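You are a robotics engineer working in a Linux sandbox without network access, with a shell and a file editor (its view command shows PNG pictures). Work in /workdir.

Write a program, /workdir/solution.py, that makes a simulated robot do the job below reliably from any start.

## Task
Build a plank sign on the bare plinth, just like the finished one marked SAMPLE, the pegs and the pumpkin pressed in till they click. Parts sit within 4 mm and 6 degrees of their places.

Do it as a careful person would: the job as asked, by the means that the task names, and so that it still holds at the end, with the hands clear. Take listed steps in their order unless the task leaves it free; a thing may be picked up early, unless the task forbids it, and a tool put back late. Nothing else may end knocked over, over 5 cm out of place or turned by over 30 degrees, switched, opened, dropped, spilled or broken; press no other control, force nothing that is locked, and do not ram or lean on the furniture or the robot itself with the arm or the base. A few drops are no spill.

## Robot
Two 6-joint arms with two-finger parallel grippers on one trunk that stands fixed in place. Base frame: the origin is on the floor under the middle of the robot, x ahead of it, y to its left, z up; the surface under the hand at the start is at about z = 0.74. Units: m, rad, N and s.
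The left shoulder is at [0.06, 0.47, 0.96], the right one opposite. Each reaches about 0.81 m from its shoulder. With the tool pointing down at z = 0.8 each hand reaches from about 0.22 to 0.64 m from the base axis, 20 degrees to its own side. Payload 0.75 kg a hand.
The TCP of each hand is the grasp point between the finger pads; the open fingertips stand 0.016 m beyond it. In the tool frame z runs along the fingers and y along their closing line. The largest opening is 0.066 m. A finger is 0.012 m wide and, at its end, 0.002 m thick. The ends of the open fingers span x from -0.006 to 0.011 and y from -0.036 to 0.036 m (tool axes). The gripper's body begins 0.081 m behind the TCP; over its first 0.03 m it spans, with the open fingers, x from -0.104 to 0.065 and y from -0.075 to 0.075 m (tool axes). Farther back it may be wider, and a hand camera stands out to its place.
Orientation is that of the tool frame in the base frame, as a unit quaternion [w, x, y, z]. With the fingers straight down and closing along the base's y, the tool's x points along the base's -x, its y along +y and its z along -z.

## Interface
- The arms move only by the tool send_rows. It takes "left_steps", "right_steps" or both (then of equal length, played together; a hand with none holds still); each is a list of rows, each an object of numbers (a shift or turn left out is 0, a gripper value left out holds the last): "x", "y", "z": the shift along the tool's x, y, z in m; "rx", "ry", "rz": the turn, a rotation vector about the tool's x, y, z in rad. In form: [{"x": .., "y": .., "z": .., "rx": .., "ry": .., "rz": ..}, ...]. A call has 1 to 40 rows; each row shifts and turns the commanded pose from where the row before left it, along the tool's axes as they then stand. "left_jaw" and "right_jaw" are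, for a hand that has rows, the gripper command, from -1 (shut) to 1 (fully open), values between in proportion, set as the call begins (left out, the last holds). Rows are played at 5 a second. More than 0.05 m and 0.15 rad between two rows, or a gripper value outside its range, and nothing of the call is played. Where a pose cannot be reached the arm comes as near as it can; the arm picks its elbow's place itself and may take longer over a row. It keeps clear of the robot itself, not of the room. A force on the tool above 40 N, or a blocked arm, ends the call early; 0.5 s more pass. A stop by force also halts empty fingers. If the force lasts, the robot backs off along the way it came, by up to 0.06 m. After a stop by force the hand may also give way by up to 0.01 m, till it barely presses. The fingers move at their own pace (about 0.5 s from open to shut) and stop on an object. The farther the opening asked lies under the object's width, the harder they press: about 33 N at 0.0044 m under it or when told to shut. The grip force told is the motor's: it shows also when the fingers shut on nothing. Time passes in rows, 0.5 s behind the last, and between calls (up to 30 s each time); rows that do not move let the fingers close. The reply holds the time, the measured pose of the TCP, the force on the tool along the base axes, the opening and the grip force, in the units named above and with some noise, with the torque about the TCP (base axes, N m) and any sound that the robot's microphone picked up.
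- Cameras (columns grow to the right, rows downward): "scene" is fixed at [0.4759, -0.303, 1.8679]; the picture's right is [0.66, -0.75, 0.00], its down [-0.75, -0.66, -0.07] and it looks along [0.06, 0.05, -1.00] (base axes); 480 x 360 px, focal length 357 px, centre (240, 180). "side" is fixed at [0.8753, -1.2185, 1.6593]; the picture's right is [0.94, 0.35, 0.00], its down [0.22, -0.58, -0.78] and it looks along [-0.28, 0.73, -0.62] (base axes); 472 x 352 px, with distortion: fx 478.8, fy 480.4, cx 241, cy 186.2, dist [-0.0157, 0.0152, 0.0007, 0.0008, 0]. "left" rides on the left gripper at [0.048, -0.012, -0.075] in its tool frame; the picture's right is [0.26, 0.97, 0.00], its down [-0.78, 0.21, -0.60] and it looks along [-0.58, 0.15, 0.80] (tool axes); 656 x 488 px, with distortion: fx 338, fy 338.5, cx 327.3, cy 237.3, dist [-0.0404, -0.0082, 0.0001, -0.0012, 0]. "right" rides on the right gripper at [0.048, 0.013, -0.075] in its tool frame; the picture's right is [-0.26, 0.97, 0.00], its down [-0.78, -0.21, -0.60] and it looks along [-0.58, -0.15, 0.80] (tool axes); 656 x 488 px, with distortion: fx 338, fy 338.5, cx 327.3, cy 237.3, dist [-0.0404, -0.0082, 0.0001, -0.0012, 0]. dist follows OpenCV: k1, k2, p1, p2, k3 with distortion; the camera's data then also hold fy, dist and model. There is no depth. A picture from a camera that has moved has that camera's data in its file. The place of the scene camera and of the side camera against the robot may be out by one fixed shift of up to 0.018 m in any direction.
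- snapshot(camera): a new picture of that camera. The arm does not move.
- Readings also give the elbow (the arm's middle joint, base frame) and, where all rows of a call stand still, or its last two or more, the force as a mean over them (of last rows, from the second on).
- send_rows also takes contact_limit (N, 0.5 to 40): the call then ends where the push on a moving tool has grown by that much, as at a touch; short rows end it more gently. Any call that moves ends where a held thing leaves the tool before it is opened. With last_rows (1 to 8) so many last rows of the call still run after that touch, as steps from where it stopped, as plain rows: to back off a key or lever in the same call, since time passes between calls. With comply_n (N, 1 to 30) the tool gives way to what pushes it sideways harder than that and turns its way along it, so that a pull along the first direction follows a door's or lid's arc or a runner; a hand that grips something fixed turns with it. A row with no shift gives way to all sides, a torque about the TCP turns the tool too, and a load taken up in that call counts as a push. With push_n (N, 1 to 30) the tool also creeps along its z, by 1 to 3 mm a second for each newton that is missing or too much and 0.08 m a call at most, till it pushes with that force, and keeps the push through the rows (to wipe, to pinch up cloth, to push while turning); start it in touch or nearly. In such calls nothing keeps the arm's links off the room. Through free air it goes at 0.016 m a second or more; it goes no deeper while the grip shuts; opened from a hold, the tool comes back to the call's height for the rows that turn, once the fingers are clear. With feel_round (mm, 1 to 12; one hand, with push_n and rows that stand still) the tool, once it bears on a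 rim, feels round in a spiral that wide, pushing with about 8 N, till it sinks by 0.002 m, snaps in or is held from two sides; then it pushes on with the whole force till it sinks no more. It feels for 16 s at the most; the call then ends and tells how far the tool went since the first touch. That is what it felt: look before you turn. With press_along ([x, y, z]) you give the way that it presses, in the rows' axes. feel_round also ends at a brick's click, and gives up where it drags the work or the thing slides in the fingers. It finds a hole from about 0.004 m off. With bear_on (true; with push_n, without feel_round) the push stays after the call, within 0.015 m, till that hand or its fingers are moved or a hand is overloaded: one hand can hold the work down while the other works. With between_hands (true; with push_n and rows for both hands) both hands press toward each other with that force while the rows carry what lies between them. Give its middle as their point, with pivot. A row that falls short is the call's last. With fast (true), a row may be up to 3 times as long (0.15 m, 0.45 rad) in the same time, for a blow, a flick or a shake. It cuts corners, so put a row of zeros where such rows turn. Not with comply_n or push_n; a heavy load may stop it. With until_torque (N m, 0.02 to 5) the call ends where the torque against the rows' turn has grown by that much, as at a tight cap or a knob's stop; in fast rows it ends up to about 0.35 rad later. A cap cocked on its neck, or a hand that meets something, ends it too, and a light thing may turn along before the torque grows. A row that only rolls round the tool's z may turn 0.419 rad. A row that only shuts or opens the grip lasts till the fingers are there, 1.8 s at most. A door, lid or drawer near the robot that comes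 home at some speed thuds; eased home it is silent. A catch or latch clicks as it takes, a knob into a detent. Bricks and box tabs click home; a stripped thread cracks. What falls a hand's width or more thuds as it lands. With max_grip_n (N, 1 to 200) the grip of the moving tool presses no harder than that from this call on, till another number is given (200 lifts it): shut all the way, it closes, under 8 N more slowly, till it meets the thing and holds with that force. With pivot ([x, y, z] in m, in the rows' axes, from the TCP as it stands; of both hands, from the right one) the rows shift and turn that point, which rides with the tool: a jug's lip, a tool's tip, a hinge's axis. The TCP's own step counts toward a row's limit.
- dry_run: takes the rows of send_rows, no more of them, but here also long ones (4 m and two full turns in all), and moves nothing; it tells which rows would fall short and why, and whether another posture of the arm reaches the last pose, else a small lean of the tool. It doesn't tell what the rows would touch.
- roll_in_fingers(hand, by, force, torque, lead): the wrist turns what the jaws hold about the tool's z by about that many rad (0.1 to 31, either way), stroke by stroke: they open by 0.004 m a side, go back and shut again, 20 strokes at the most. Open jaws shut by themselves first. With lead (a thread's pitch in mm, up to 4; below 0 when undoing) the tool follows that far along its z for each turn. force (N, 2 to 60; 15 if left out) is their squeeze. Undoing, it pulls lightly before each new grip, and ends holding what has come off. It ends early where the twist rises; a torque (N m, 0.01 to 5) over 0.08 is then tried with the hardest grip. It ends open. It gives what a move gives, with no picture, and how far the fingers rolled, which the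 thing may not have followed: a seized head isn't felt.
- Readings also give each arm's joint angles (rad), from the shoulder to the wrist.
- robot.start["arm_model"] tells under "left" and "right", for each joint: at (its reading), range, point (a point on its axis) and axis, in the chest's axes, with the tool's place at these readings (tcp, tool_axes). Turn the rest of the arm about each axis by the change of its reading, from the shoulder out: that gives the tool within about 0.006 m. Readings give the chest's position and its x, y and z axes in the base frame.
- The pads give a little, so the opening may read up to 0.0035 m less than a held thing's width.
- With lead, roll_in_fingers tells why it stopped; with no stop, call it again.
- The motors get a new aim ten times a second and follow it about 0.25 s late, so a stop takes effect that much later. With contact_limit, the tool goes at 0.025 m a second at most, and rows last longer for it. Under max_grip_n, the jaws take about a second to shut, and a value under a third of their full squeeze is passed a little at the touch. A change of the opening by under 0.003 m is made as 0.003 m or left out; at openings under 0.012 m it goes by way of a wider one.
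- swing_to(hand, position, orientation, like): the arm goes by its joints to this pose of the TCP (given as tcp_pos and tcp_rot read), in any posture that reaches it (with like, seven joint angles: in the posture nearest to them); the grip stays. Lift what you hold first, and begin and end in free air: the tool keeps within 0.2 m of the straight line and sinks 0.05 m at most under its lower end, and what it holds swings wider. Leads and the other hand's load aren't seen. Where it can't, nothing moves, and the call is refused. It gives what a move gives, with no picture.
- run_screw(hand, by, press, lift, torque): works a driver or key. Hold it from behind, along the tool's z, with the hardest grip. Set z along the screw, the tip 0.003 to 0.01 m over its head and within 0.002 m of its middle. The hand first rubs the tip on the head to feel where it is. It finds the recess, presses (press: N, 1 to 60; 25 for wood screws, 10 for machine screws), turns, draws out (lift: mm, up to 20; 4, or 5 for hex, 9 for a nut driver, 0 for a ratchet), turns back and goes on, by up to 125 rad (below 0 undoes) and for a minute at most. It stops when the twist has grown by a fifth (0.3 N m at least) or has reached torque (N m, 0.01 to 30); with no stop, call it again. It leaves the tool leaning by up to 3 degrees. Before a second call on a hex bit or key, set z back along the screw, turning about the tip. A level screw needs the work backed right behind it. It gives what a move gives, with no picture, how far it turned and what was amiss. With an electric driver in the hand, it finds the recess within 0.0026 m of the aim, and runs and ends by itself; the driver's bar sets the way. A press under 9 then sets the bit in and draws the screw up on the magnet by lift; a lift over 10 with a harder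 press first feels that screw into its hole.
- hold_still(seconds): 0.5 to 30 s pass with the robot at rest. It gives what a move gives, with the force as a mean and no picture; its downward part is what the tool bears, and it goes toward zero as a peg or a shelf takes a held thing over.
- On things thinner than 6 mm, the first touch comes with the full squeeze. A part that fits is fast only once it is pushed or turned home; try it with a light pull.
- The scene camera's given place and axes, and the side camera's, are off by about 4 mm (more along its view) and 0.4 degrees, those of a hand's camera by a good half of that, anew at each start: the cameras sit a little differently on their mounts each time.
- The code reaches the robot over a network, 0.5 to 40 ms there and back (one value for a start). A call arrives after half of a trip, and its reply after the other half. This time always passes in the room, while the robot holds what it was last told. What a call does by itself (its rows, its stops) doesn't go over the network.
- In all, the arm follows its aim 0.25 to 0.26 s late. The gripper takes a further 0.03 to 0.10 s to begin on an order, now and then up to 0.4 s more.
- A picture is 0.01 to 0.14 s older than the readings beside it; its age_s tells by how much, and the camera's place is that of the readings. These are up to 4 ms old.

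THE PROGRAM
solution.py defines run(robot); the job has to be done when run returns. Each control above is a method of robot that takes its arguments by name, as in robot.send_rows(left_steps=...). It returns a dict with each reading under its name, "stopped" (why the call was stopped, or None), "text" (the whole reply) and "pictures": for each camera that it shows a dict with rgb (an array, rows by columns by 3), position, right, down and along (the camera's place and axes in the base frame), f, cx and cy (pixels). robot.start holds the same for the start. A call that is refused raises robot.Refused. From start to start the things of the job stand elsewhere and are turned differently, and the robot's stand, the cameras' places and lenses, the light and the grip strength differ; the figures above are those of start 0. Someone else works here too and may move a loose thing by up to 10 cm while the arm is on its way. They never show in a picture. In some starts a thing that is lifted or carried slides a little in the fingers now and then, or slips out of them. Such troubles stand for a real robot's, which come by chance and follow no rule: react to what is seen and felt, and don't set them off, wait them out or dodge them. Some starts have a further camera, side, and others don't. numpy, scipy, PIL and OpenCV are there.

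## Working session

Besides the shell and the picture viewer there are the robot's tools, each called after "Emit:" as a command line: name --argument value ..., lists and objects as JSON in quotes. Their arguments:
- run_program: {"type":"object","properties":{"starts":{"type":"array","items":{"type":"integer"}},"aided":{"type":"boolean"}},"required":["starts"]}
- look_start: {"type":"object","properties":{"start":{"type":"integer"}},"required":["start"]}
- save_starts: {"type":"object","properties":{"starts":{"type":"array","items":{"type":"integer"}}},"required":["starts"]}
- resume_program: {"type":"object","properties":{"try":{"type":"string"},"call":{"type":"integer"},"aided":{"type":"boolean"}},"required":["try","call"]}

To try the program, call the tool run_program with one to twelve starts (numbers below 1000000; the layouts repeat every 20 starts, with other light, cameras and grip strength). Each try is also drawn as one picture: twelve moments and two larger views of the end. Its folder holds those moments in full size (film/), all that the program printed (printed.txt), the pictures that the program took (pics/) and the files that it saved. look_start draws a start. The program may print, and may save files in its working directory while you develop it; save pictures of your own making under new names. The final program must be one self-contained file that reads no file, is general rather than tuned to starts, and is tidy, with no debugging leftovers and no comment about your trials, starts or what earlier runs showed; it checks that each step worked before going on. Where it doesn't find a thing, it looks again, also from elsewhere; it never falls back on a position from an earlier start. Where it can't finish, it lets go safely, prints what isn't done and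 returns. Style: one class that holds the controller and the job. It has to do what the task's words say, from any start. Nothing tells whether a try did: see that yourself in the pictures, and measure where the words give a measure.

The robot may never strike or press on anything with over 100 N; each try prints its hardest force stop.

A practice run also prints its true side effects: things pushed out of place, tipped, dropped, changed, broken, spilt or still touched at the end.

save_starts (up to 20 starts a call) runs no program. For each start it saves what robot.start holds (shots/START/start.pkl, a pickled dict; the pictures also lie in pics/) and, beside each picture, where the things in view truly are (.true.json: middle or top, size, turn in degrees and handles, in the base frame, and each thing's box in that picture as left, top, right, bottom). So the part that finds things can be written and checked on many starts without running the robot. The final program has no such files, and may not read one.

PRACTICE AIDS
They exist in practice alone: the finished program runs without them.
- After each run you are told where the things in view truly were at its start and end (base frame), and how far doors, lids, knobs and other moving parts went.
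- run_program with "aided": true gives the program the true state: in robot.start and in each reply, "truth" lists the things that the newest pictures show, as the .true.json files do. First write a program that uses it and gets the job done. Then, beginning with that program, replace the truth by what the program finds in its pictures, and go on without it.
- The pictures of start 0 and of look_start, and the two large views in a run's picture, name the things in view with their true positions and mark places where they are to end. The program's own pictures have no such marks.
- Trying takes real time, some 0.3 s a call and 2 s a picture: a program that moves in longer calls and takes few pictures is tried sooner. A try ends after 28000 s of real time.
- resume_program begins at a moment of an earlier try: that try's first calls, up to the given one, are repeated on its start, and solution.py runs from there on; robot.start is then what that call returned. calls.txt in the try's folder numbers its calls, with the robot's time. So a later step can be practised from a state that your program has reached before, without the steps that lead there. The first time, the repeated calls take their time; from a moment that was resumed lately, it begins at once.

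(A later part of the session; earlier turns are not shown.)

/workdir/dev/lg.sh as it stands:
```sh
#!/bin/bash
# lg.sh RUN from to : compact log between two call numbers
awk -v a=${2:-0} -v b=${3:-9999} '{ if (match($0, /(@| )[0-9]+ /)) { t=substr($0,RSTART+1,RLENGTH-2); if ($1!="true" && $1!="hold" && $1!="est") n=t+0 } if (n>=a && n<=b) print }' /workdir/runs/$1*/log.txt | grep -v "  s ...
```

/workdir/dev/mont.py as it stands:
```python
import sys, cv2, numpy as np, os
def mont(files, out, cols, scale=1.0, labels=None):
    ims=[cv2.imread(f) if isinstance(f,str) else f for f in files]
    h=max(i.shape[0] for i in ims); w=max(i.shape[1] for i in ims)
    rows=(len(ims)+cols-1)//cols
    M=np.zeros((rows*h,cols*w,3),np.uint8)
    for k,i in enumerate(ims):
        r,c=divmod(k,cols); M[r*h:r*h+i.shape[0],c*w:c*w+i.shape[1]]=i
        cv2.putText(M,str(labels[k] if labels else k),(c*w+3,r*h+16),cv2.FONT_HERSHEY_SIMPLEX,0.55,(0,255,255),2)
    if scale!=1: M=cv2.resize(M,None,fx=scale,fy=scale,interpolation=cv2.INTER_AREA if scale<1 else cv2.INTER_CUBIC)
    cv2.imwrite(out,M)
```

```bash
cd /workdir; dev/lg.sh 035_start26 88 260 | grep -v recover | cut -c1-150
```

```text
 settle 90 tries 1 left 1.8
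 guide 91 f 1 miss [0.5 -0.4 -0.3] rot [0 -0.1 0.3] w 42.3
> release pumpkin @91 t=300
> pick @93 t=303
 hold right cost 1.5 at [0 0 0] z [-0.5 0 -0.87] y [0 1 0] skew 0
 see 96 right d 0.1mm 0.0deg ok: 4 bad: ['pumpkin']
! pick Trouble('the pumpkin has shifted')
!! 98 the pumpkin has shifted @ mount>mount>fetch>pick>take_hold>take_hold
> mount pumpkin @98 t=318
> pick @98 t=318
 hold right cost 1.5 at [0 0 0] z [-0.5 0 -0.87] y [0 1 0] skew 1
 settle 103 tries 1 left 2.3
 settle 104 tries 1 left 1.0
 shut 105 w 42.6 grip 33.100
 watch 113 in hand [-0.1 0 1 ] mm [1 2.6 0.2] deg scatter [0.6]
 settle 115 tries 2 left 1.2
 guide 116 f 0 miss [1.5 -0.9 2.6] rot [-0 -0.2 -0.3] w 42.3
 guide 117 f 2.500 miss [2.2 -1 2.5] rot [-0 -0.5 -0.1] w 42.3
 guide 119 f 0 miss [-0.2 -0.3 -0.4] rot [0.1 0 -0.2] w 42.0
 guide 120 f 2.500 miss [-0.1 -0 -0.5] rot [-0.1 0 -0.2] w 42.0
 guide 122 f 0 miss [0.4 1.3 -0.3] rot [0.1 -0 0 ] w 42.0
 guide 123 f 2.500 miss [-0.9 1.6 -3.1] rot [0.2 0.2 0.1] w 41.8
 guide 124 f 2.500 miss [0.8 0.5 1 ] rot [0 -0.2 -0.1] w 41.8
 guide 126 f 0 miss [0.3 -0.3 -2.8] rot [0 -0 -0.3] w 41.8
 guide 127 f 2.500 miss [-1.8 0.8 -2.9] rot [0.2 0.4 -0.1] w 41.8
 guide 128 f 2.500 miss [0.8 0.6 -0 ] rot [0.2 -0.2 -0 ] w 41.8
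 guide 130 f 2 miss [1.9 -0.1 3.1] rot [-0.2 -0.8 0 ] w 41.8
 guide 131 f 8 miss [1.2 0 3 ] rot [0 -0.4 -0.3] w 41.8
 guide 132 f 12 miss [1.5 0.1 2.6] rot [-0.2 -0.9 -0.1] w 41.8
 guide 133 f 16 miss [1.2 -1 1.3] rot [-0 -0.4 -0.3] w 41.8
 guide 134 f 20 miss [1.5 -1 0.5] rot [-0.1 -0.5 -0.1] w 41.8
 guide 135 f 25 miss [1.1 -0.9 -0.8] rot [-0.1 -0.4 -0.1] w 41.8
 guide 136 f 3 miss [0.7 -0.7 0.3] rot [-0.1 -0.4 -0.3] w 41.8
> release pumpkin plinth @136 t=411
!! 138 the pumpkin didn't click @ mount>mount>seat_knob
> mount pumpkin @138 t=415
> pick @138 t=415
 hold left cost 0.2 at [0 0 0] z [0 0 -1] y [0 1 0] skew 0
 settle 143 tries 1 left 1.0
 settle 144 tries 1 left 0.8
 shut 145 w 37.7 grip 33.100
 watch 155 in hand [0 0 0] mm [0 0 0] deg scatter [5.2]
!! 155 the pumpkin can't be made out in the hand @ mount>mount>seat_knob>watch>watch
> mount pumpkin @155 t=459
 watch 161 in hand [5.1 -0 4.9] mm [0.1 -0.2 -0 ] deg scatter [3.6]
 settle 162 tries 1 left 1.0
 guide 163 f 0 miss [0.6 -0.6 -1.6] rot [-0 -0.2 -0.1] w 37.7
 guide 164 f 2.500 miss [2.8 1.5 -4 ] rot [0.3 -0.4 0.1] w 37.7
 guide 165 f 2.500 miss [0.9 1.1 -2.8] rot [0.1 -0.2 -0.1] w 37.7
 guide 167 f 2 miss [-1.5 -1.7 4.9] rot [-0.5 0.4 0.1] w 37.7
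 guide 168 f 8 miss [-1.1 -1.9 4.6] rot [-0.5 0.4 0.1] w 37.4
 guide 169 f 12 miss [-1 -2 4.5] rot [-0.5 0.4 0.1] w 37.4
 guide 170 f 16 miss [-0.7 -2.3 4.6] rot [-0.4 0.4 0.1] w 37.4
 guide 171 f 20 miss [-0.6 -2.3 4.6] rot [-0.4 0.4 0.1] w 37.4
 STOP 172 stopped in row 5 (left hand): the force on the tool passed its limit at 42 N (the readings are from after the stop); the commanded pose is n
!! 172 the left arm was stopped: stopped in row 5 (left hand): the force on the tool passed its limit at 42 N (the readings are from after the stop); 
> mount pumpkin @173 t=494
 settle 175 tries 1 left 1.1
 guide 176 f 1 miss [0.6 1.7 -2.4] rot [0.4 -0.1 0.1] w 37.4
> release pumpkin @176 t=507
!! 178 the pumpkin can't be set in the way it is held @ mount>mount
> mount post @178 t=510
> pick @178 t=510
 hold right cost 0.8 at [0 0 125] z [-0.5 0 -0.87] y [0 -1 0] skew 0
 settle 183 tries 1 left 2.2
 settle 184 tries 1 left 0.7
 shut 185 w 24.9 grip 32.600
 watch 192 in hand [-2.6 0.1 1.2] mm [-0.1 -0.5 0.1] deg scatter [0.4]
 settle 194 tries 2 left 2.2
 guide 195 f 0 miss [-0.8 -0.3 2 ] rot [-0.1 -0.2 -0.1] w 24.9
 guide 196 f 3.500 miss [1.3 -1 1.8] rot [-0.1 -0.3 -0.2] w 24.9
 guide 198 f 0 miss [1.7 0.7 3 ] rot [0.1 -0.5 -0 ] w 24.9
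 guide 199 f 3.500 miss [1.2 0.9 1.6] rot [0 -0.2 -0.1] w 24.9
 guide 201 f 0 miss [1.3 1.4 1.9] rot [0.2 -0.3 -0 ] w 24.9
 guide 202 f 3.500 miss [1.5 0.9 1.6] rot [0.1 -0.3 -0.1] w 24.9
 guide 204 f 0 miss [-0.2 0.3 0.8] rot [0.1 -0.2 -0.1] w 24.9
 guide 205 f 3.500 miss [-0.1 -0.6 0.1] rot [-0.1 -0 -0 ] w 24.9
 guide 207 f 0 miss [0.7 -1 2.3] rot [-0 -0.2 -0.2] w 24.9
 guide 208 f 3.500 miss [-5.4 1.5 -7.4] rot [0.4 1.1 0.2] w 24.9
 guide 210 f 2 miss [0.2 -0.5 1.8] rot [0.1 -0.2 0.1] w 24.9
 guide 211 f 0 miss [0.2 -0.6 1.9] rot [0.1 -0.2 0.1] w 24.9
> release post plinth @211 t=580
 est post True [-0.4 -0.2 1.2] mm [0.2 -0 0.2] deg
 true grooved post [100 22 106] -180 0
> mount post @214 t=583
> pick @214 t=583
 hold right cost 0.8 at [0 0 85] z [0 -0.71 -0.71] y [1 0 0] skew 0
 settle 220 tries 1 left 2.2
 settle 221 tries 1 left 1.1
 shut 222 w 25.2 grip 33.000
 watch 228 in hand [-0.1 -0.9 -0.1] mm [0.2 0.2 0.1] deg scatter [0.3]
 settle 230 tries 2 left 1.3
 guide 231 f 0 miss [-0.1 0.3 -0.9] rot [0.2 0.2 0.2] w 25.2
 guide 232 f 3.500 miss [-0.5 0.2 -2.3] rot [0.1 0.2 0.2] w 25.2
 guide 233 f 3.500 miss [-0.2 0.6 -1.8] rot [0.3 0.1 -0.1] w 24.9
 guide 235 f 2 miss [0.7 -0.5 0.9] rot [-0.1 0.1 0.2] w 24.9
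 guide 236 f 0 miss [0.7 -0.3 0.9] rot [-0.1 -0.1 0.2] w 24.9
> release post plinth @236 t=633
 est post True [0.2 -0.1 0.6] mm [-0.1 -0.1 0.3] deg
 true grooved post [-99 22 106] 0 0
> mount pumpkin @239 t=637
> pick @239 t=637
 hold left cost 1.0 at [0 0 0] z [-0.5 0 -0.87] y [0 1 0] skew 0
 see 241 left d 1.1mm 0.1deg ok: 4 bad: ['pumpkin']
 see 243 left d 0.2mm 0.1deg ok: 5 bad: ['pumpkin']
 see 245 left d 0.3mm 0.0deg ok: 5 bad: ['pumpkin']
! pick Trouble('the pumpkin is not where it should be')
!! 245 the pumpkin is not where it should be @ mount>mount>fetch>pick>take_hold>take_hold>lose
> mount pumpkin @245 t=661
> search pumpkin @249 t=678
> fit_knob pumpkin @253 t=686
< fit_knob (True, array([0.468, 0.421, 0.758]), array([0.812, 0.275, 0.514])) cpu 2.5
> pick @253 t=686
 hold left cost 1.8 at [0 0 0] z [-0.5 0 -0.87] y [0 1 0] skew 4
 settle 258 tries 1 left 1.4
 settle 259 tries 1 left 0.9
 shut 260 w 41.5 grip 33.000
```

```bash
cd /workdir; cat dev/m.py dev/z.py; ls runs/035_start26/ | sed -n 1,400p | grep "^v" | tr '\n' ' '
```

```text
import sys,glob
from mont import mont
run=glob.glob(f'/workdir/runs/{sys.argv[1]}*')[0]; cols=int(sys.argv[2]); sc=float(sys.argv[3])
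fs=[]
for a in sys.argv[4:]:
    if '-' in a:
        lo,hi=map(int,a.split('-')); fs+=[f for f in sorted(glob.glob(run+'/v*.jpg')) if lo<=int(f.split('/')[-1][1:].split('_')[0])<=hi]
    else: fs+=sorted(glob.glob(run+'/v%03d*.jpg'%int(a)))
mont(fs,'/workdir/dev/a.png',cols,sc,[f.split('/')[-1][:-4] for f in fs])
"z.py RUN size scale cols calls.. : zoomed crops (centre given as call:x:y) of raw pictures"
import sys,glob,cv2,numpy as np
run=glob.glob(f'/workdir/runs/{sys.argv[1]}*')[0]; S=int(sys.argv[2]); sc=float(sys.argv[3]); cols=int(sys.argv[4]); ims=[]; c=(328,200)
for a in sys.argv[5:]:
    a=[int(x) for x in a.split(':')]; c=a[1:] or c
    im=cv2.imread(glob.glob(run+'/v%03d*.jpg'%a[0])[0]); im=cv2.resize(cv2.getRectSubPix(im,(S,S),tuple(map(float,c))),None,fx=sc,fy=sc,interpolation=cv2.INTER_CUBIC)
    cv2.putText(im,str(a[0]),(3,14),0,.5,(255,255,255)); ims.append(im)
ims+=[0*ims[0]]*(-len(ims)%cols)
cv2.imwrite('/workdir/dev/a.png',np.vstack([np.hstack(ims[i:i+cols]) for i in range(0,len(ims),cols)]))
v005_left.jpg v005_right.jpg v007_left.jpg v009_left.jpg v012_left.jpg v015_left.jpg v017_left.jpg v019_left.jpg v021_left.jpg v024_right.jpg v027_right.jpg v030_right.jpg v032_right.jpg v034_right.jpg v036_right.jpg v036_scene.jpg v038_right.jpg v040_right.jpg v042_right.jpg v044_right.jpg v046_right.jpg v048_right.jpg v051_right.jpg v056_right.jpg v062_left.jpg v067_right.jpg v072_right.jpg v079_right.jpg v081_right.jpg v087_right.jpg v096_right.jpg v098_right.jpg v100_right.jpg v106_right.jpg v110_left.jpg v113_left.jpg v118_left.jpg v121_left.jpg v125_left.jpg v129_left.jpg v141_left.jpg v146_left.jpg v151_right.jpg v153_right.jpg v155_right.jpg v157_right.jpg v159_right.jpg v161_right.jpg v166_right.jpg v180_right.jpg v186_right.jpg v192_left.jpg v197_left.jpg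 v200_left.jpg v203_left.jpg v206_left.jpg v209_left.jpg v214_left.jpg v217_right.jpg v223_right.jpg v228_left.jpg v234_left.jpg v239_left.jpg v241_left.jpg v243_left.jpg v245_left.jpg v251_left.jpg v253_left.jpg v255_left.jpg v261_left.jpg v266_right.jpg v268_right.jpg v270_right.jpg v275_right.jpg v279_right.jpg v287_right.jpg v291_left.jpg v297_left.jpg v302_right.jpg v304_right.jpg v306_right.jpg v308_right.jpg v311_right.jpg v314_right.jpg v318_left.jpg v324_left.jpg v329_right.jpg v332_right.jpg v335_right.jpg v337_right.jpg v340_right.jpg v342_right.jpg v344_right.jpg v347_right.jpg v350_left.jpg v356_left.jpg v361_right.jpg v363_right.jpg v365_right.jpg v367_right.jpg v370_right.jpg v373_left.jpg v375_left.jpg v381_left.jpg v386_right.jpg v389_right.jpg v391_right.jpg v393_right.jpg v395_right.jpg v398_right.jpg v401_left.jpg v407_left.jpg v412_right.jpg v415_right.jpg v417_right.jpg v420_right.jpg v422_right.jpg v424_right.jpg v427_right.jpg v430_right.jpg v436_right.jpg v441_left.jpg v443_left.jpg v446_left.jpg v448_left.jpg v450_left.jpg v453_left.jpg v456_right.jpg v462_right.jpg v466_left.jpg v468_left.jpg v470_left.jpg v476_left.jpg v481_left.jpg v483_left.jpg v485_left.jpg v490_left.jpg v493_left.jpg v496_left.jpg v499_left.jpg v502_left.jpg v505_left.jpg v508_left.jpg v511_left.jpg v514_left.jpg v517_left.jpg v520_left.jpg v523_left.jpg v526_left.jpg v529_left.jpg v540_right.jpg v542_right.jpg v552_right.jpg v562_right.jpg v572_right.jpg v582_right.jpg v592_right.jpg 
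```

```bash
cd /workdir/dev; python m.py 035_start26 3 0.66 106 110 113 118 129 141 146 153 166
```

```text
(no output)
```

View /workdir/dev/a.png

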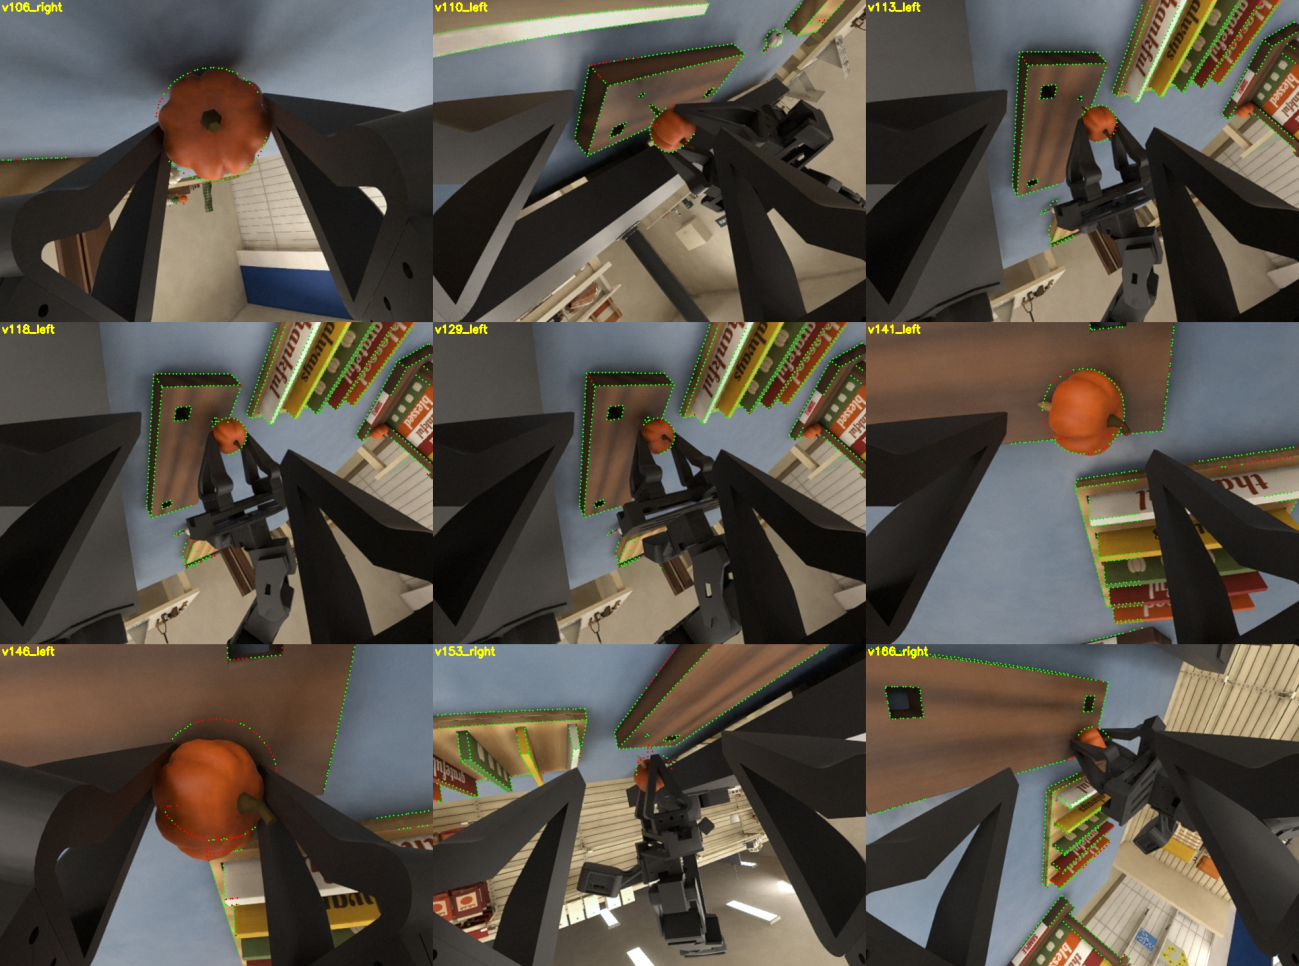

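```bash
cd /workdir/dev; python z.py 035_start26 100 3 4 113:345:178 118:345:168 121 125 129 110:350:180 466:328:200 468 ; cp a.png b.png; python m.py 035_start26 3 0.66 462 466 468 470 476 481 483 490 529
```

```text
(no output)
```

View /workdir/dev/b.png

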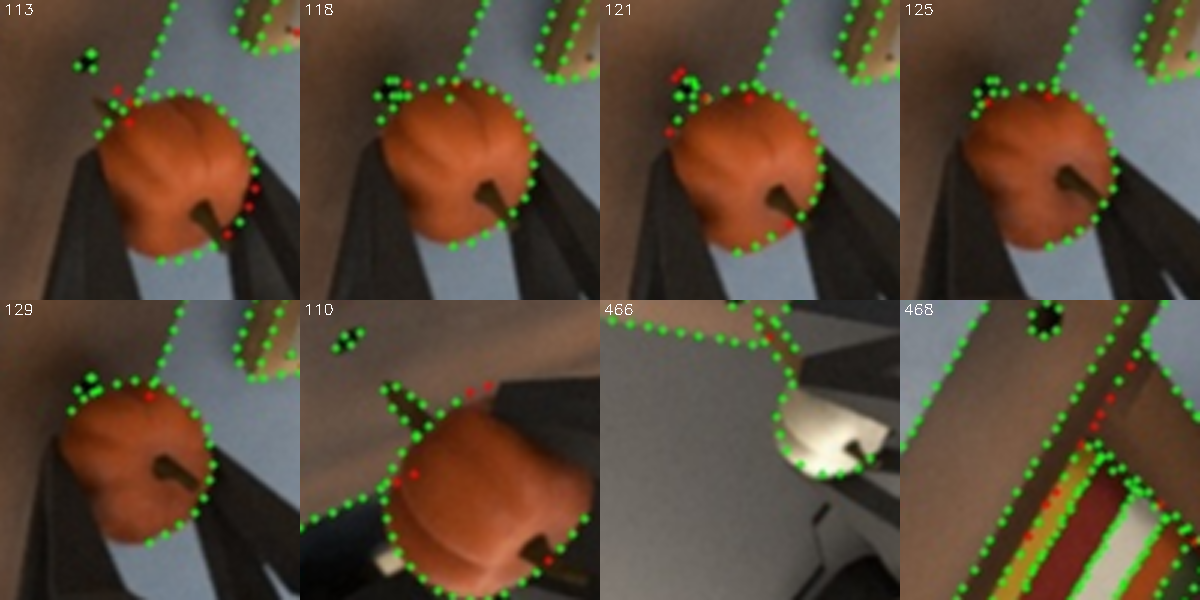

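View /workdir/dev/a.png

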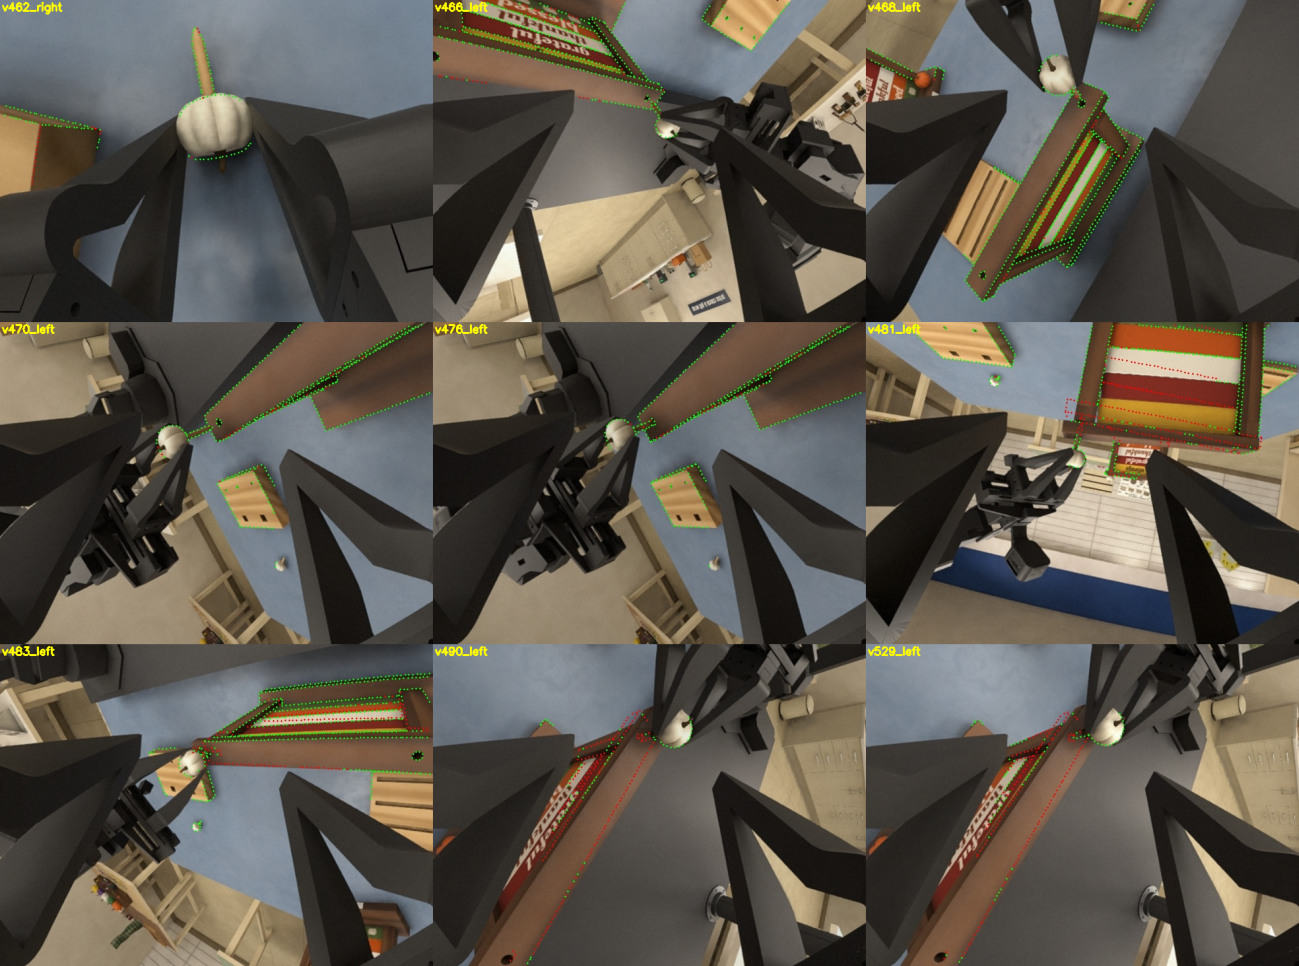

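```bash
cd /workdir/dev; ls ../runs/035_start26/pics | head -5;  ls ../runs/035_start26/film; python - <<'E'
import cv2,glob
a=cv2.imread('/workdir/runs/035_start26/v481_left.jpg')[0:260,250:656]
b=cv2.imread('/workdir/runs/035_start26/v476_left.jpg')[60:320,200:606]
import numpy as np
cv2.imwrite('a.png',cv2.resize(np.vstack([a[::-1,::-1],b]),None,fx=2,fy=2,interpolation=cv2.INTER_CUBIC))
E
```

```text
000_left.json
000_left.png
000_right.json
000_right.png
000_scene.json
00_0s.png
01_50s.png
02_98s.png
03_170s.png
04_260s.png
05_373s.png
06_462s.png
07_647s.png
08_899s.png
09_1117s.png
10_1315s.png
11_1497s.png
```

View /workdir/dev/a.png

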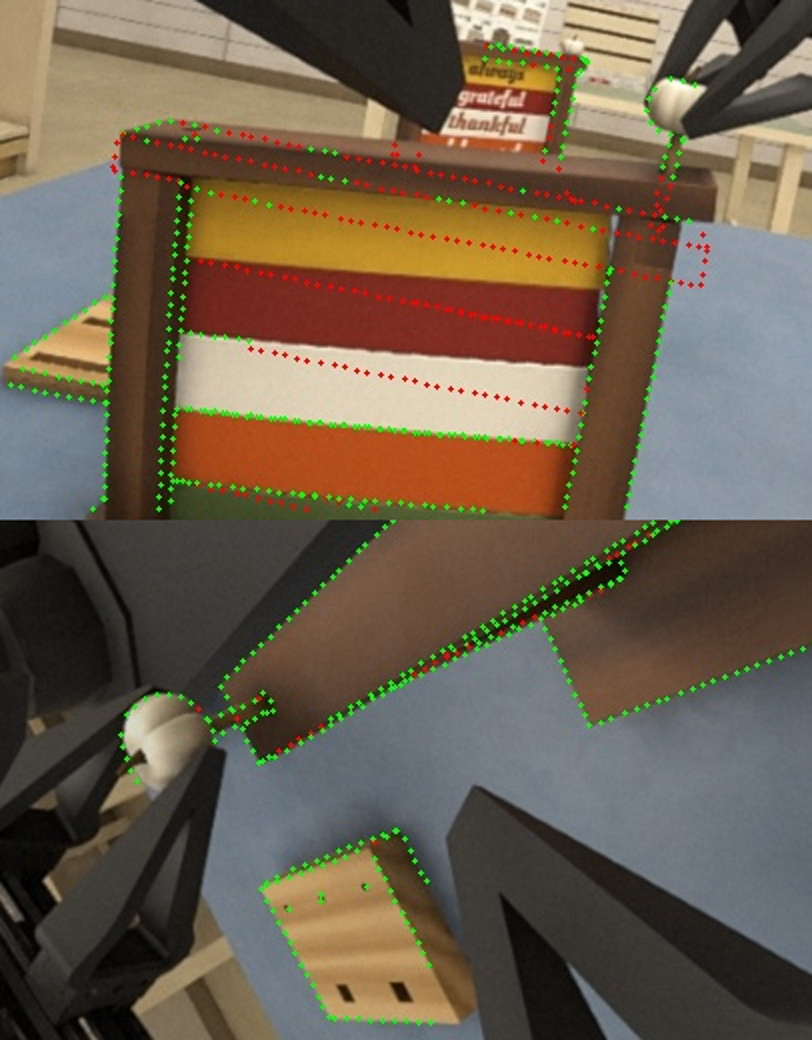

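```bash
cd /workdir; dev/lg.sh 035_start24 90 150 | grep -v recover | cut -c1-130; dev/lg.sh 035_start26 266 290 | cut -c1-130;  cd dev; python m.py 035_start24 3 0.66 377 381 383 385 389 393 395 399 425
```

```text
> fit_knob peg @97 t=316
< fit_knob (True, array([0.559, -0.293, 0.754]), array([0.997, 0.02 , 0.073])) cpu 1.7
> draw_near @97 t=316
> park rail @97 t=316
> pick @97 t=316
 hold right cost 2.7 at [0 0 0] z [0 0 -1] y [0 -1 0] skew 0
 see 99 right d 0.0mm 0.0deg ok: 1 bad: ['rail']
 see 101 right d 0.0mm 0.0deg ok: 1 bad: ['rail']
 see 103 right d 0.2mm 0.1deg ok: 7 bad: ['rail', 'plank']
! pick Trouble('the rail is not where it should be')
! park Trouble('the rail is not where it should be')
! draw_near Trouble('the rail is not where it should be')
!! 103 the rail is not where it should be @ draw_near>park>pick>take_hold>take_hold>lose
> draw_near @103 t=338
> search rail @106 t=349
> find rail @106 t=349
< find (True, array([0.357, -0.049, 0.748]), 135) cpu 1.2
> park rail @110 t=365
> pick @110 t=365
 hold left cost 2.1 at [0 0 0] z [-0.26 0 -0.97] y [0 -1 0] skew 0
 settle 117 tries 1 left 2.5
 settle 118 tries 1 left 1.6
 shut 119 w 31.2 grip 33.300
 settle 123 tries 1 left 0.8
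 guide 124 f 1 miss [-0.5 -0 0.1] rot [0.1 -0 0 ] w 31.2
> release rail @125 t=406
> drag @127 t=410
 hold right cost 0.0 at [122.2 22 24 ] z [0 0.34 -0.94] y [-1 0 0] skew 0
 settle 132 tries 1 left 1.0
 settle 133 tries 1 left 0.9
 shut 134 w 25.2 grip 33.100
> mount pumpkin @142 t=447
> pick @142 t=447
 hold right cost 2.4 at [0 0 0] z [0.94 0 -0.34] y [0 1 0] skew 16
 see 145 right d 0.5mm 0.0deg ok: 3 bad: ['pumpkin']
 settle 150 tries 1 left 1.7
 watch 270 in hand [1.7 0.3 1.1] mm [5.6 3.8 -2.4] deg scatter [1.9]
 settle 272 tries 2 left 0.8
 guide 273 f 0 miss [-1.6 -0.9 2.1] rot [-0.2 0.3 0.3] w 41.5
 guide 274 f 2.500 miss [-1.8 -1.1 2.1] rot [-0.2 0.3 0.3] w 41.5
 guide 276 f 0 miss [0.4 0.8 -1.1] rot [0.2 -0.1 0.1] w 41.5
 guide 277 f 2.500 miss [1.3 1.2 -3.2] rot [0.3 -0.4 -0.2] w 41.5
 guide 278 f 2.500 miss [0.6 0.1 -1.8] rot [0.2 -0.2 -0.1] w 41.5
 guide 280 f 2 miss [-0.1 0.1 2.7] rot [0.2 -0 0.3] w 41.5
 guide 281 f 8 miss [-0.3 -0.2 0.6] rot [0.1 -0.1 0.3] w 41.5
 guide 282 f 12 miss [-0.4 -0.4 0.1] rot [-0 -0 0.5] w 41.2
 HEARD 283 snap
 guide 283 f 16 miss [-0.7 -0.9 -0.9] rot [-0 -0 0.5] w 41.2
 guide 284 f 3 miss [-0.8 -0.7 -0.2] rot [0.1 0 0.5] w 41.2
> release pumpkin plinth @284 t=769
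 est pumpkin True [0.1 2.3 -1 ] mm [0 0.1 -0 ] deg
 true orange wooden pumpkin [84 -26 37] -46 0
> mount plank @287 t=772
> pick @287 t=772
 hold left cost 0.3 at [0 0 26] z [0 0 -1] y [0 -1 0] skew 0
```

View /workdir/dev/a.png

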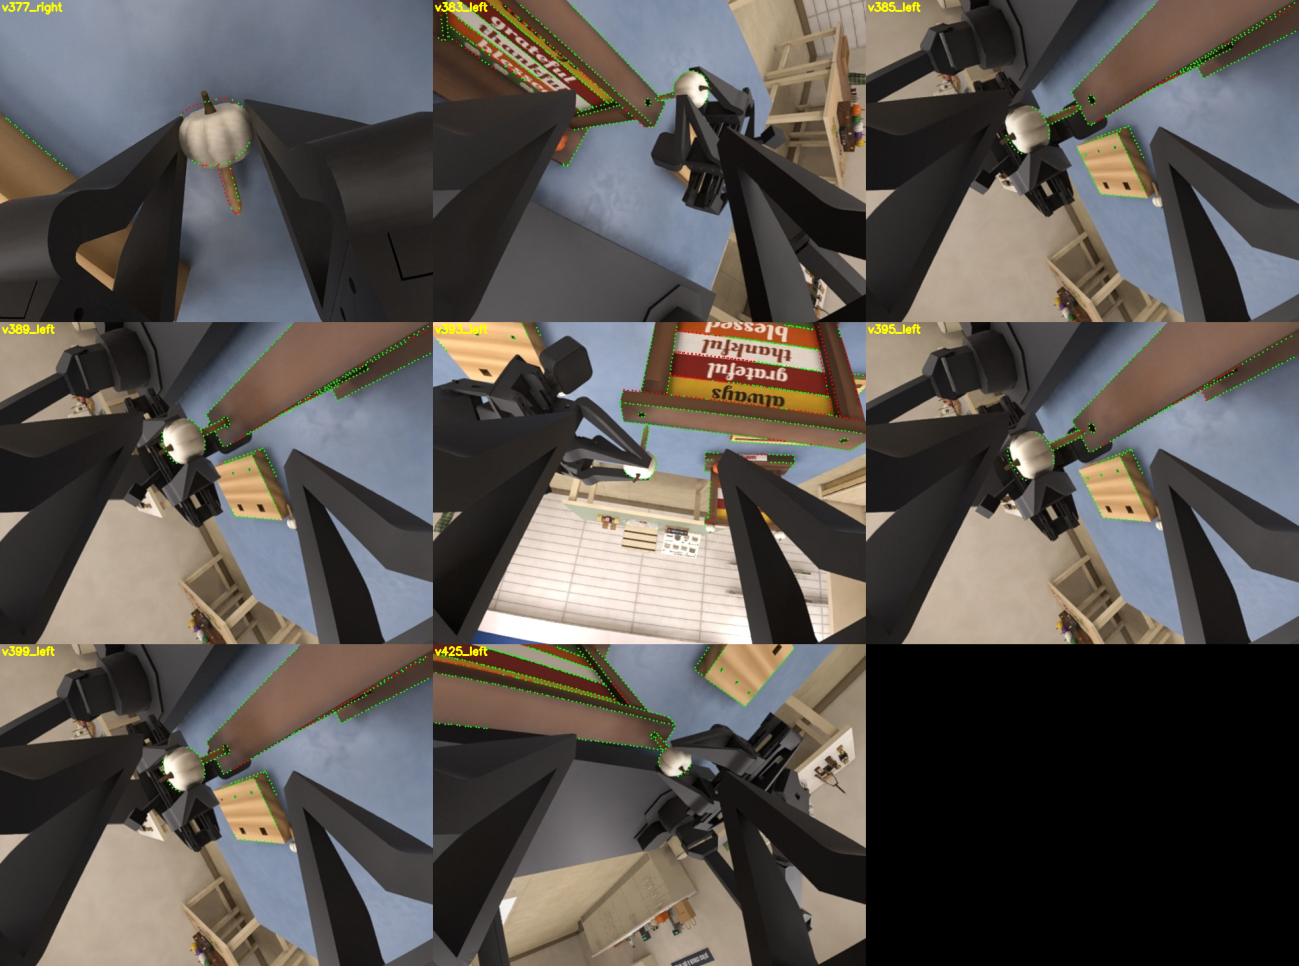

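```bash
cd /workdir/dev; ls ../runs/035_start26/pics | tr '\n' ' ' | cut -c1-300; python - <<'E'
import cv2,glob,numpy as np
R='/workdir/runs/035_start26/'
def raw(n):
    f=glob.glob(R+'pics/%03d_*.png'%n); return cv2.imread(f[0]) if f else cv2.imread(glob.glob(R+'v%03d*'%n)[0])
a=raw(481)[0:260,300:656][::-1,::-1]
b=raw(483)[0:260,200:556]
c=raw(485)[0:260,150:506]
d=cv2.imread(R+'film/10_1315s.png'); print(d.shape); d=cv2.resize(d[130:260,100:278],(356,260))
cv2.imwrite('a.png',cv2.resize(np.vstack([np.hstack([a,b]),np.hstack([c,d])]),None,fx=1.8,fy=1.8,interpolation=cv2.INTER_CUBIC))
E
```

```text
000_left.json 000_left.png 000_right.json 000_right.png 000_scene.json 000_scene.png 000_side.json 000_side.png 006_scene.json 006_scene.png 009_left.json 009_left.png 012_left.json 012_left.png 016_left.json 016_left.png 020_left.json 020_left.png 023_left.json 023_left.png 026_left.json 026_left.p
(400, 640, 3)
```

View /workdir/dev/a.png

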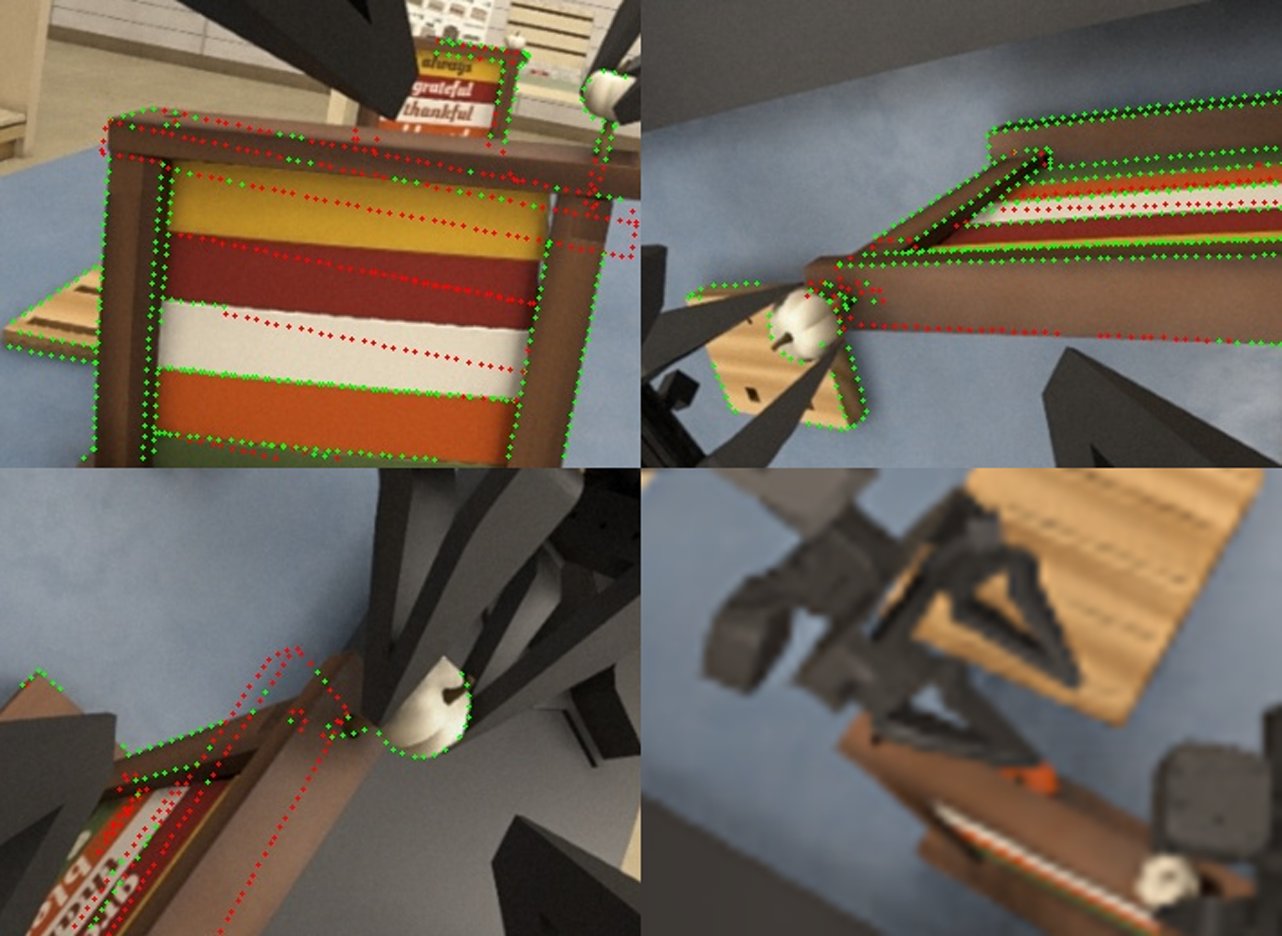

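```bash
cd /workdir; grep -E "guide (47[3-8]|28[0-4]) " runs/035_start26/log.txt | sed 's/  */ /g'; grep -E "guide (38[7-9]|39[0-1]|40[01]|16[0-9]|17[0-9]) " runs/035_start24/log.txt | sed 's/  */ /g'; grep -n "^47[6-9]\|^ *47[6-9]" runs/035_start26/calls.txt | cut -c1-600; ls runs/035_start26 | grep -v "^v\|^ck"
```

```text
 guide 280 f 2 miss [-0.1 0.1 2.7] rot [ 0.2 -0. 0.3] F [-3 4 3] lead [ 0 10 2 2 -8 9] w 41.5
 guide 281 f 8 miss [-0.3 -0.2 0.6] rot [ 0.1 -0.1 0.3] F [-2 1 7] lead [ 0 20 7 7 -5 7] w 41.5
 guide 282 f 12 miss [-0.4 -0.4 0.1] rot [-0. -0. 0.5] F [-4 4 12] lead [ 0 31 8 12 -1 7] w 41.2
 guide 283 f 16 miss [-0.7 -0.9 -0.9] rot [-0. -0. 0.5] F [-4 1 15] lead [ 0 37 13 16 -2 6] w 41.2
 guide 284 f 3 miss [-0.8 -0.7 -0.2] rot [0.1 0. 0.5] F [-2 1 0] lead [0 6 5 5 0 6] w 41.2
 guide 473 f 0 miss [-0.2 0.8 1.6] rot [ 0.1 -0.2 -0. ] F [-1 -2 -1] lead [ 0 4 -2 -4 -2 0] w 28.7
 guide 474 f 2.500 miss [-0.4 0.1 -2.3] rot [-0. 0.3 0.4] F [0 0 0] lead [-1 1 5 0 -4 3] w 28.7
 guide 475 f 2.500 miss [-1.1 0.4 -2.1] rot [-0. 0.1 0.2] F [1 3 0] lead [ 1 4 -2 -5 -2 8] w 28.7
 guide 477 f 2 miss [ 3.7 -0.1 16.2] rot [-0.5 -2. -0.3] F [ 4 2 13] lead [ -1 28 13 -23 -7 -2] w 28.7
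 guide 478 f 0 miss [-0.5 0.5 -2.5] rot [0.2 0.2 0.1] F [-1 0 -2] lead [ 0 -3 -4 -1 0 4] w 28.7
 guide 164 f 0 miss [-0.2 -0.3 -0.5] rot [0. 0.1 0.1] F [ 0 0 -1] lead [ 0 -2 1 -1 -1 3] w 41.7
 guide 165 f 2.500 miss [ 0.9 -1. -2. ] rot [-0. -0.2 0.1] F [ 0 0 -2] lead [ 0 3 0 -1 -2 3] w 41.7
 guide 166 f 2.500 miss [-0.4 0.5 0.6] rot [0.1 0.1 0. ] F [-1 1 2] lead [ 0 6 3 -4 -5 1] w 41.7
 guide 168 f 0 miss [ 0.5 -0.7 0.7] rot [0.1 0.1 0. ] F [-4 -2 0] lead [ 0 3 -4 -1 0 4] w 41.7
 guide 169 f 2.500 miss [ 1. -1. -3.9] rot [-0.2 -0.2 0.2] F [ 2 3 -3] lead [ 1 -4 4 0 -5 2] w 41.7
 guide 170 f 2.500 miss [ 0.1 0.4 -0.8] rot [ 0.1 0.1 -0.2] F [-2 -1 1] lead [ 1 5 -2 -8 -1 7] w 41.7
 guide 172 f 2 miss [-0.1 0.6 0.9] rot [0.3 0.2 0.1] F [-2 -1 2] lead [ 1 7 2 -2 -3 4] w 41.7
 guide 173 f 8 miss [0.3 0.3 0.4] rot [ 0.2 0.3 -0.1] F [-1 0 9] lead [ 2 20 2 -14 -13 8] w 41.7
 guide 174 f 12 miss [ 0.1 0.3 -0. ] rot [ 0.2 0.2 -0.1] F [ 3 3 11] lead [ 1 30 5 -18 -17 6] w 41.4
 guide 175 f 16 miss [-0.2 0.4 -0.8] rot [ 0.2 0.2 -0.2] F [-1 2 15] lead [ 0 37 7 -27 -22 9] w 41.4
 guide 176 f 3 miss [-0.2 0.3 0.2] rot [ 0.2 0.2 -0.1] F [2 2 1] lead [ 0 8 1 -7 -4 5] w 41.4
 guide 387 f 0 miss [ 0.2 -0.1 -0.7] rot [-0.3 0.1 -0. ] F [-3 -2 -2] lead [ 0 -3 -2 -3 -4 -1] w 28.2
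 guide 388 f 2.500 miss [ 0.4 -0.1 -4.5] rot [-0.5 -0.5 -0.1] F [ 1 0 -1] lead [ 0 -1 1 -2 0 -1] w 28.2
 guide 390 f 2 miss [ 0.2 1.8 13.9] rot [ 0.9 1.8 -0.1] F [ 0 -1 10] lead [ 0 24 10 -12 -18 -6] w 28.2
 guide 391 f 0 miss [ 0.2 0.1 -1.9] rot [-0.2 -0.1 -0. ] F [-2 -1 -3] lead [ 0 -5 -1 -1 -2 2] w 28.2
 guide 400 f 2 miss [ 0.4 2.6 18.2] rot [ 1.5 2.3 -0.3] F [ 2 0 13] lead [ 1 32 11 -16 -21 -3] w 28.2
 guide 401 f 0 miss [-0.1 -0.2 -1.9] rot [-0.1 0. -0.1] F [-1 0 -2] lead [-1 -5 -3 -5 -3 6] w 28.2
476:476 1253.1 s snapshot
477:477 1256.2 s send_rows
478:478 1259.6 s send_rows
479:479 1260.8 s send_rows
calls.txt
film
film.png
log.txt
pics
printed.txt
solution.py
```

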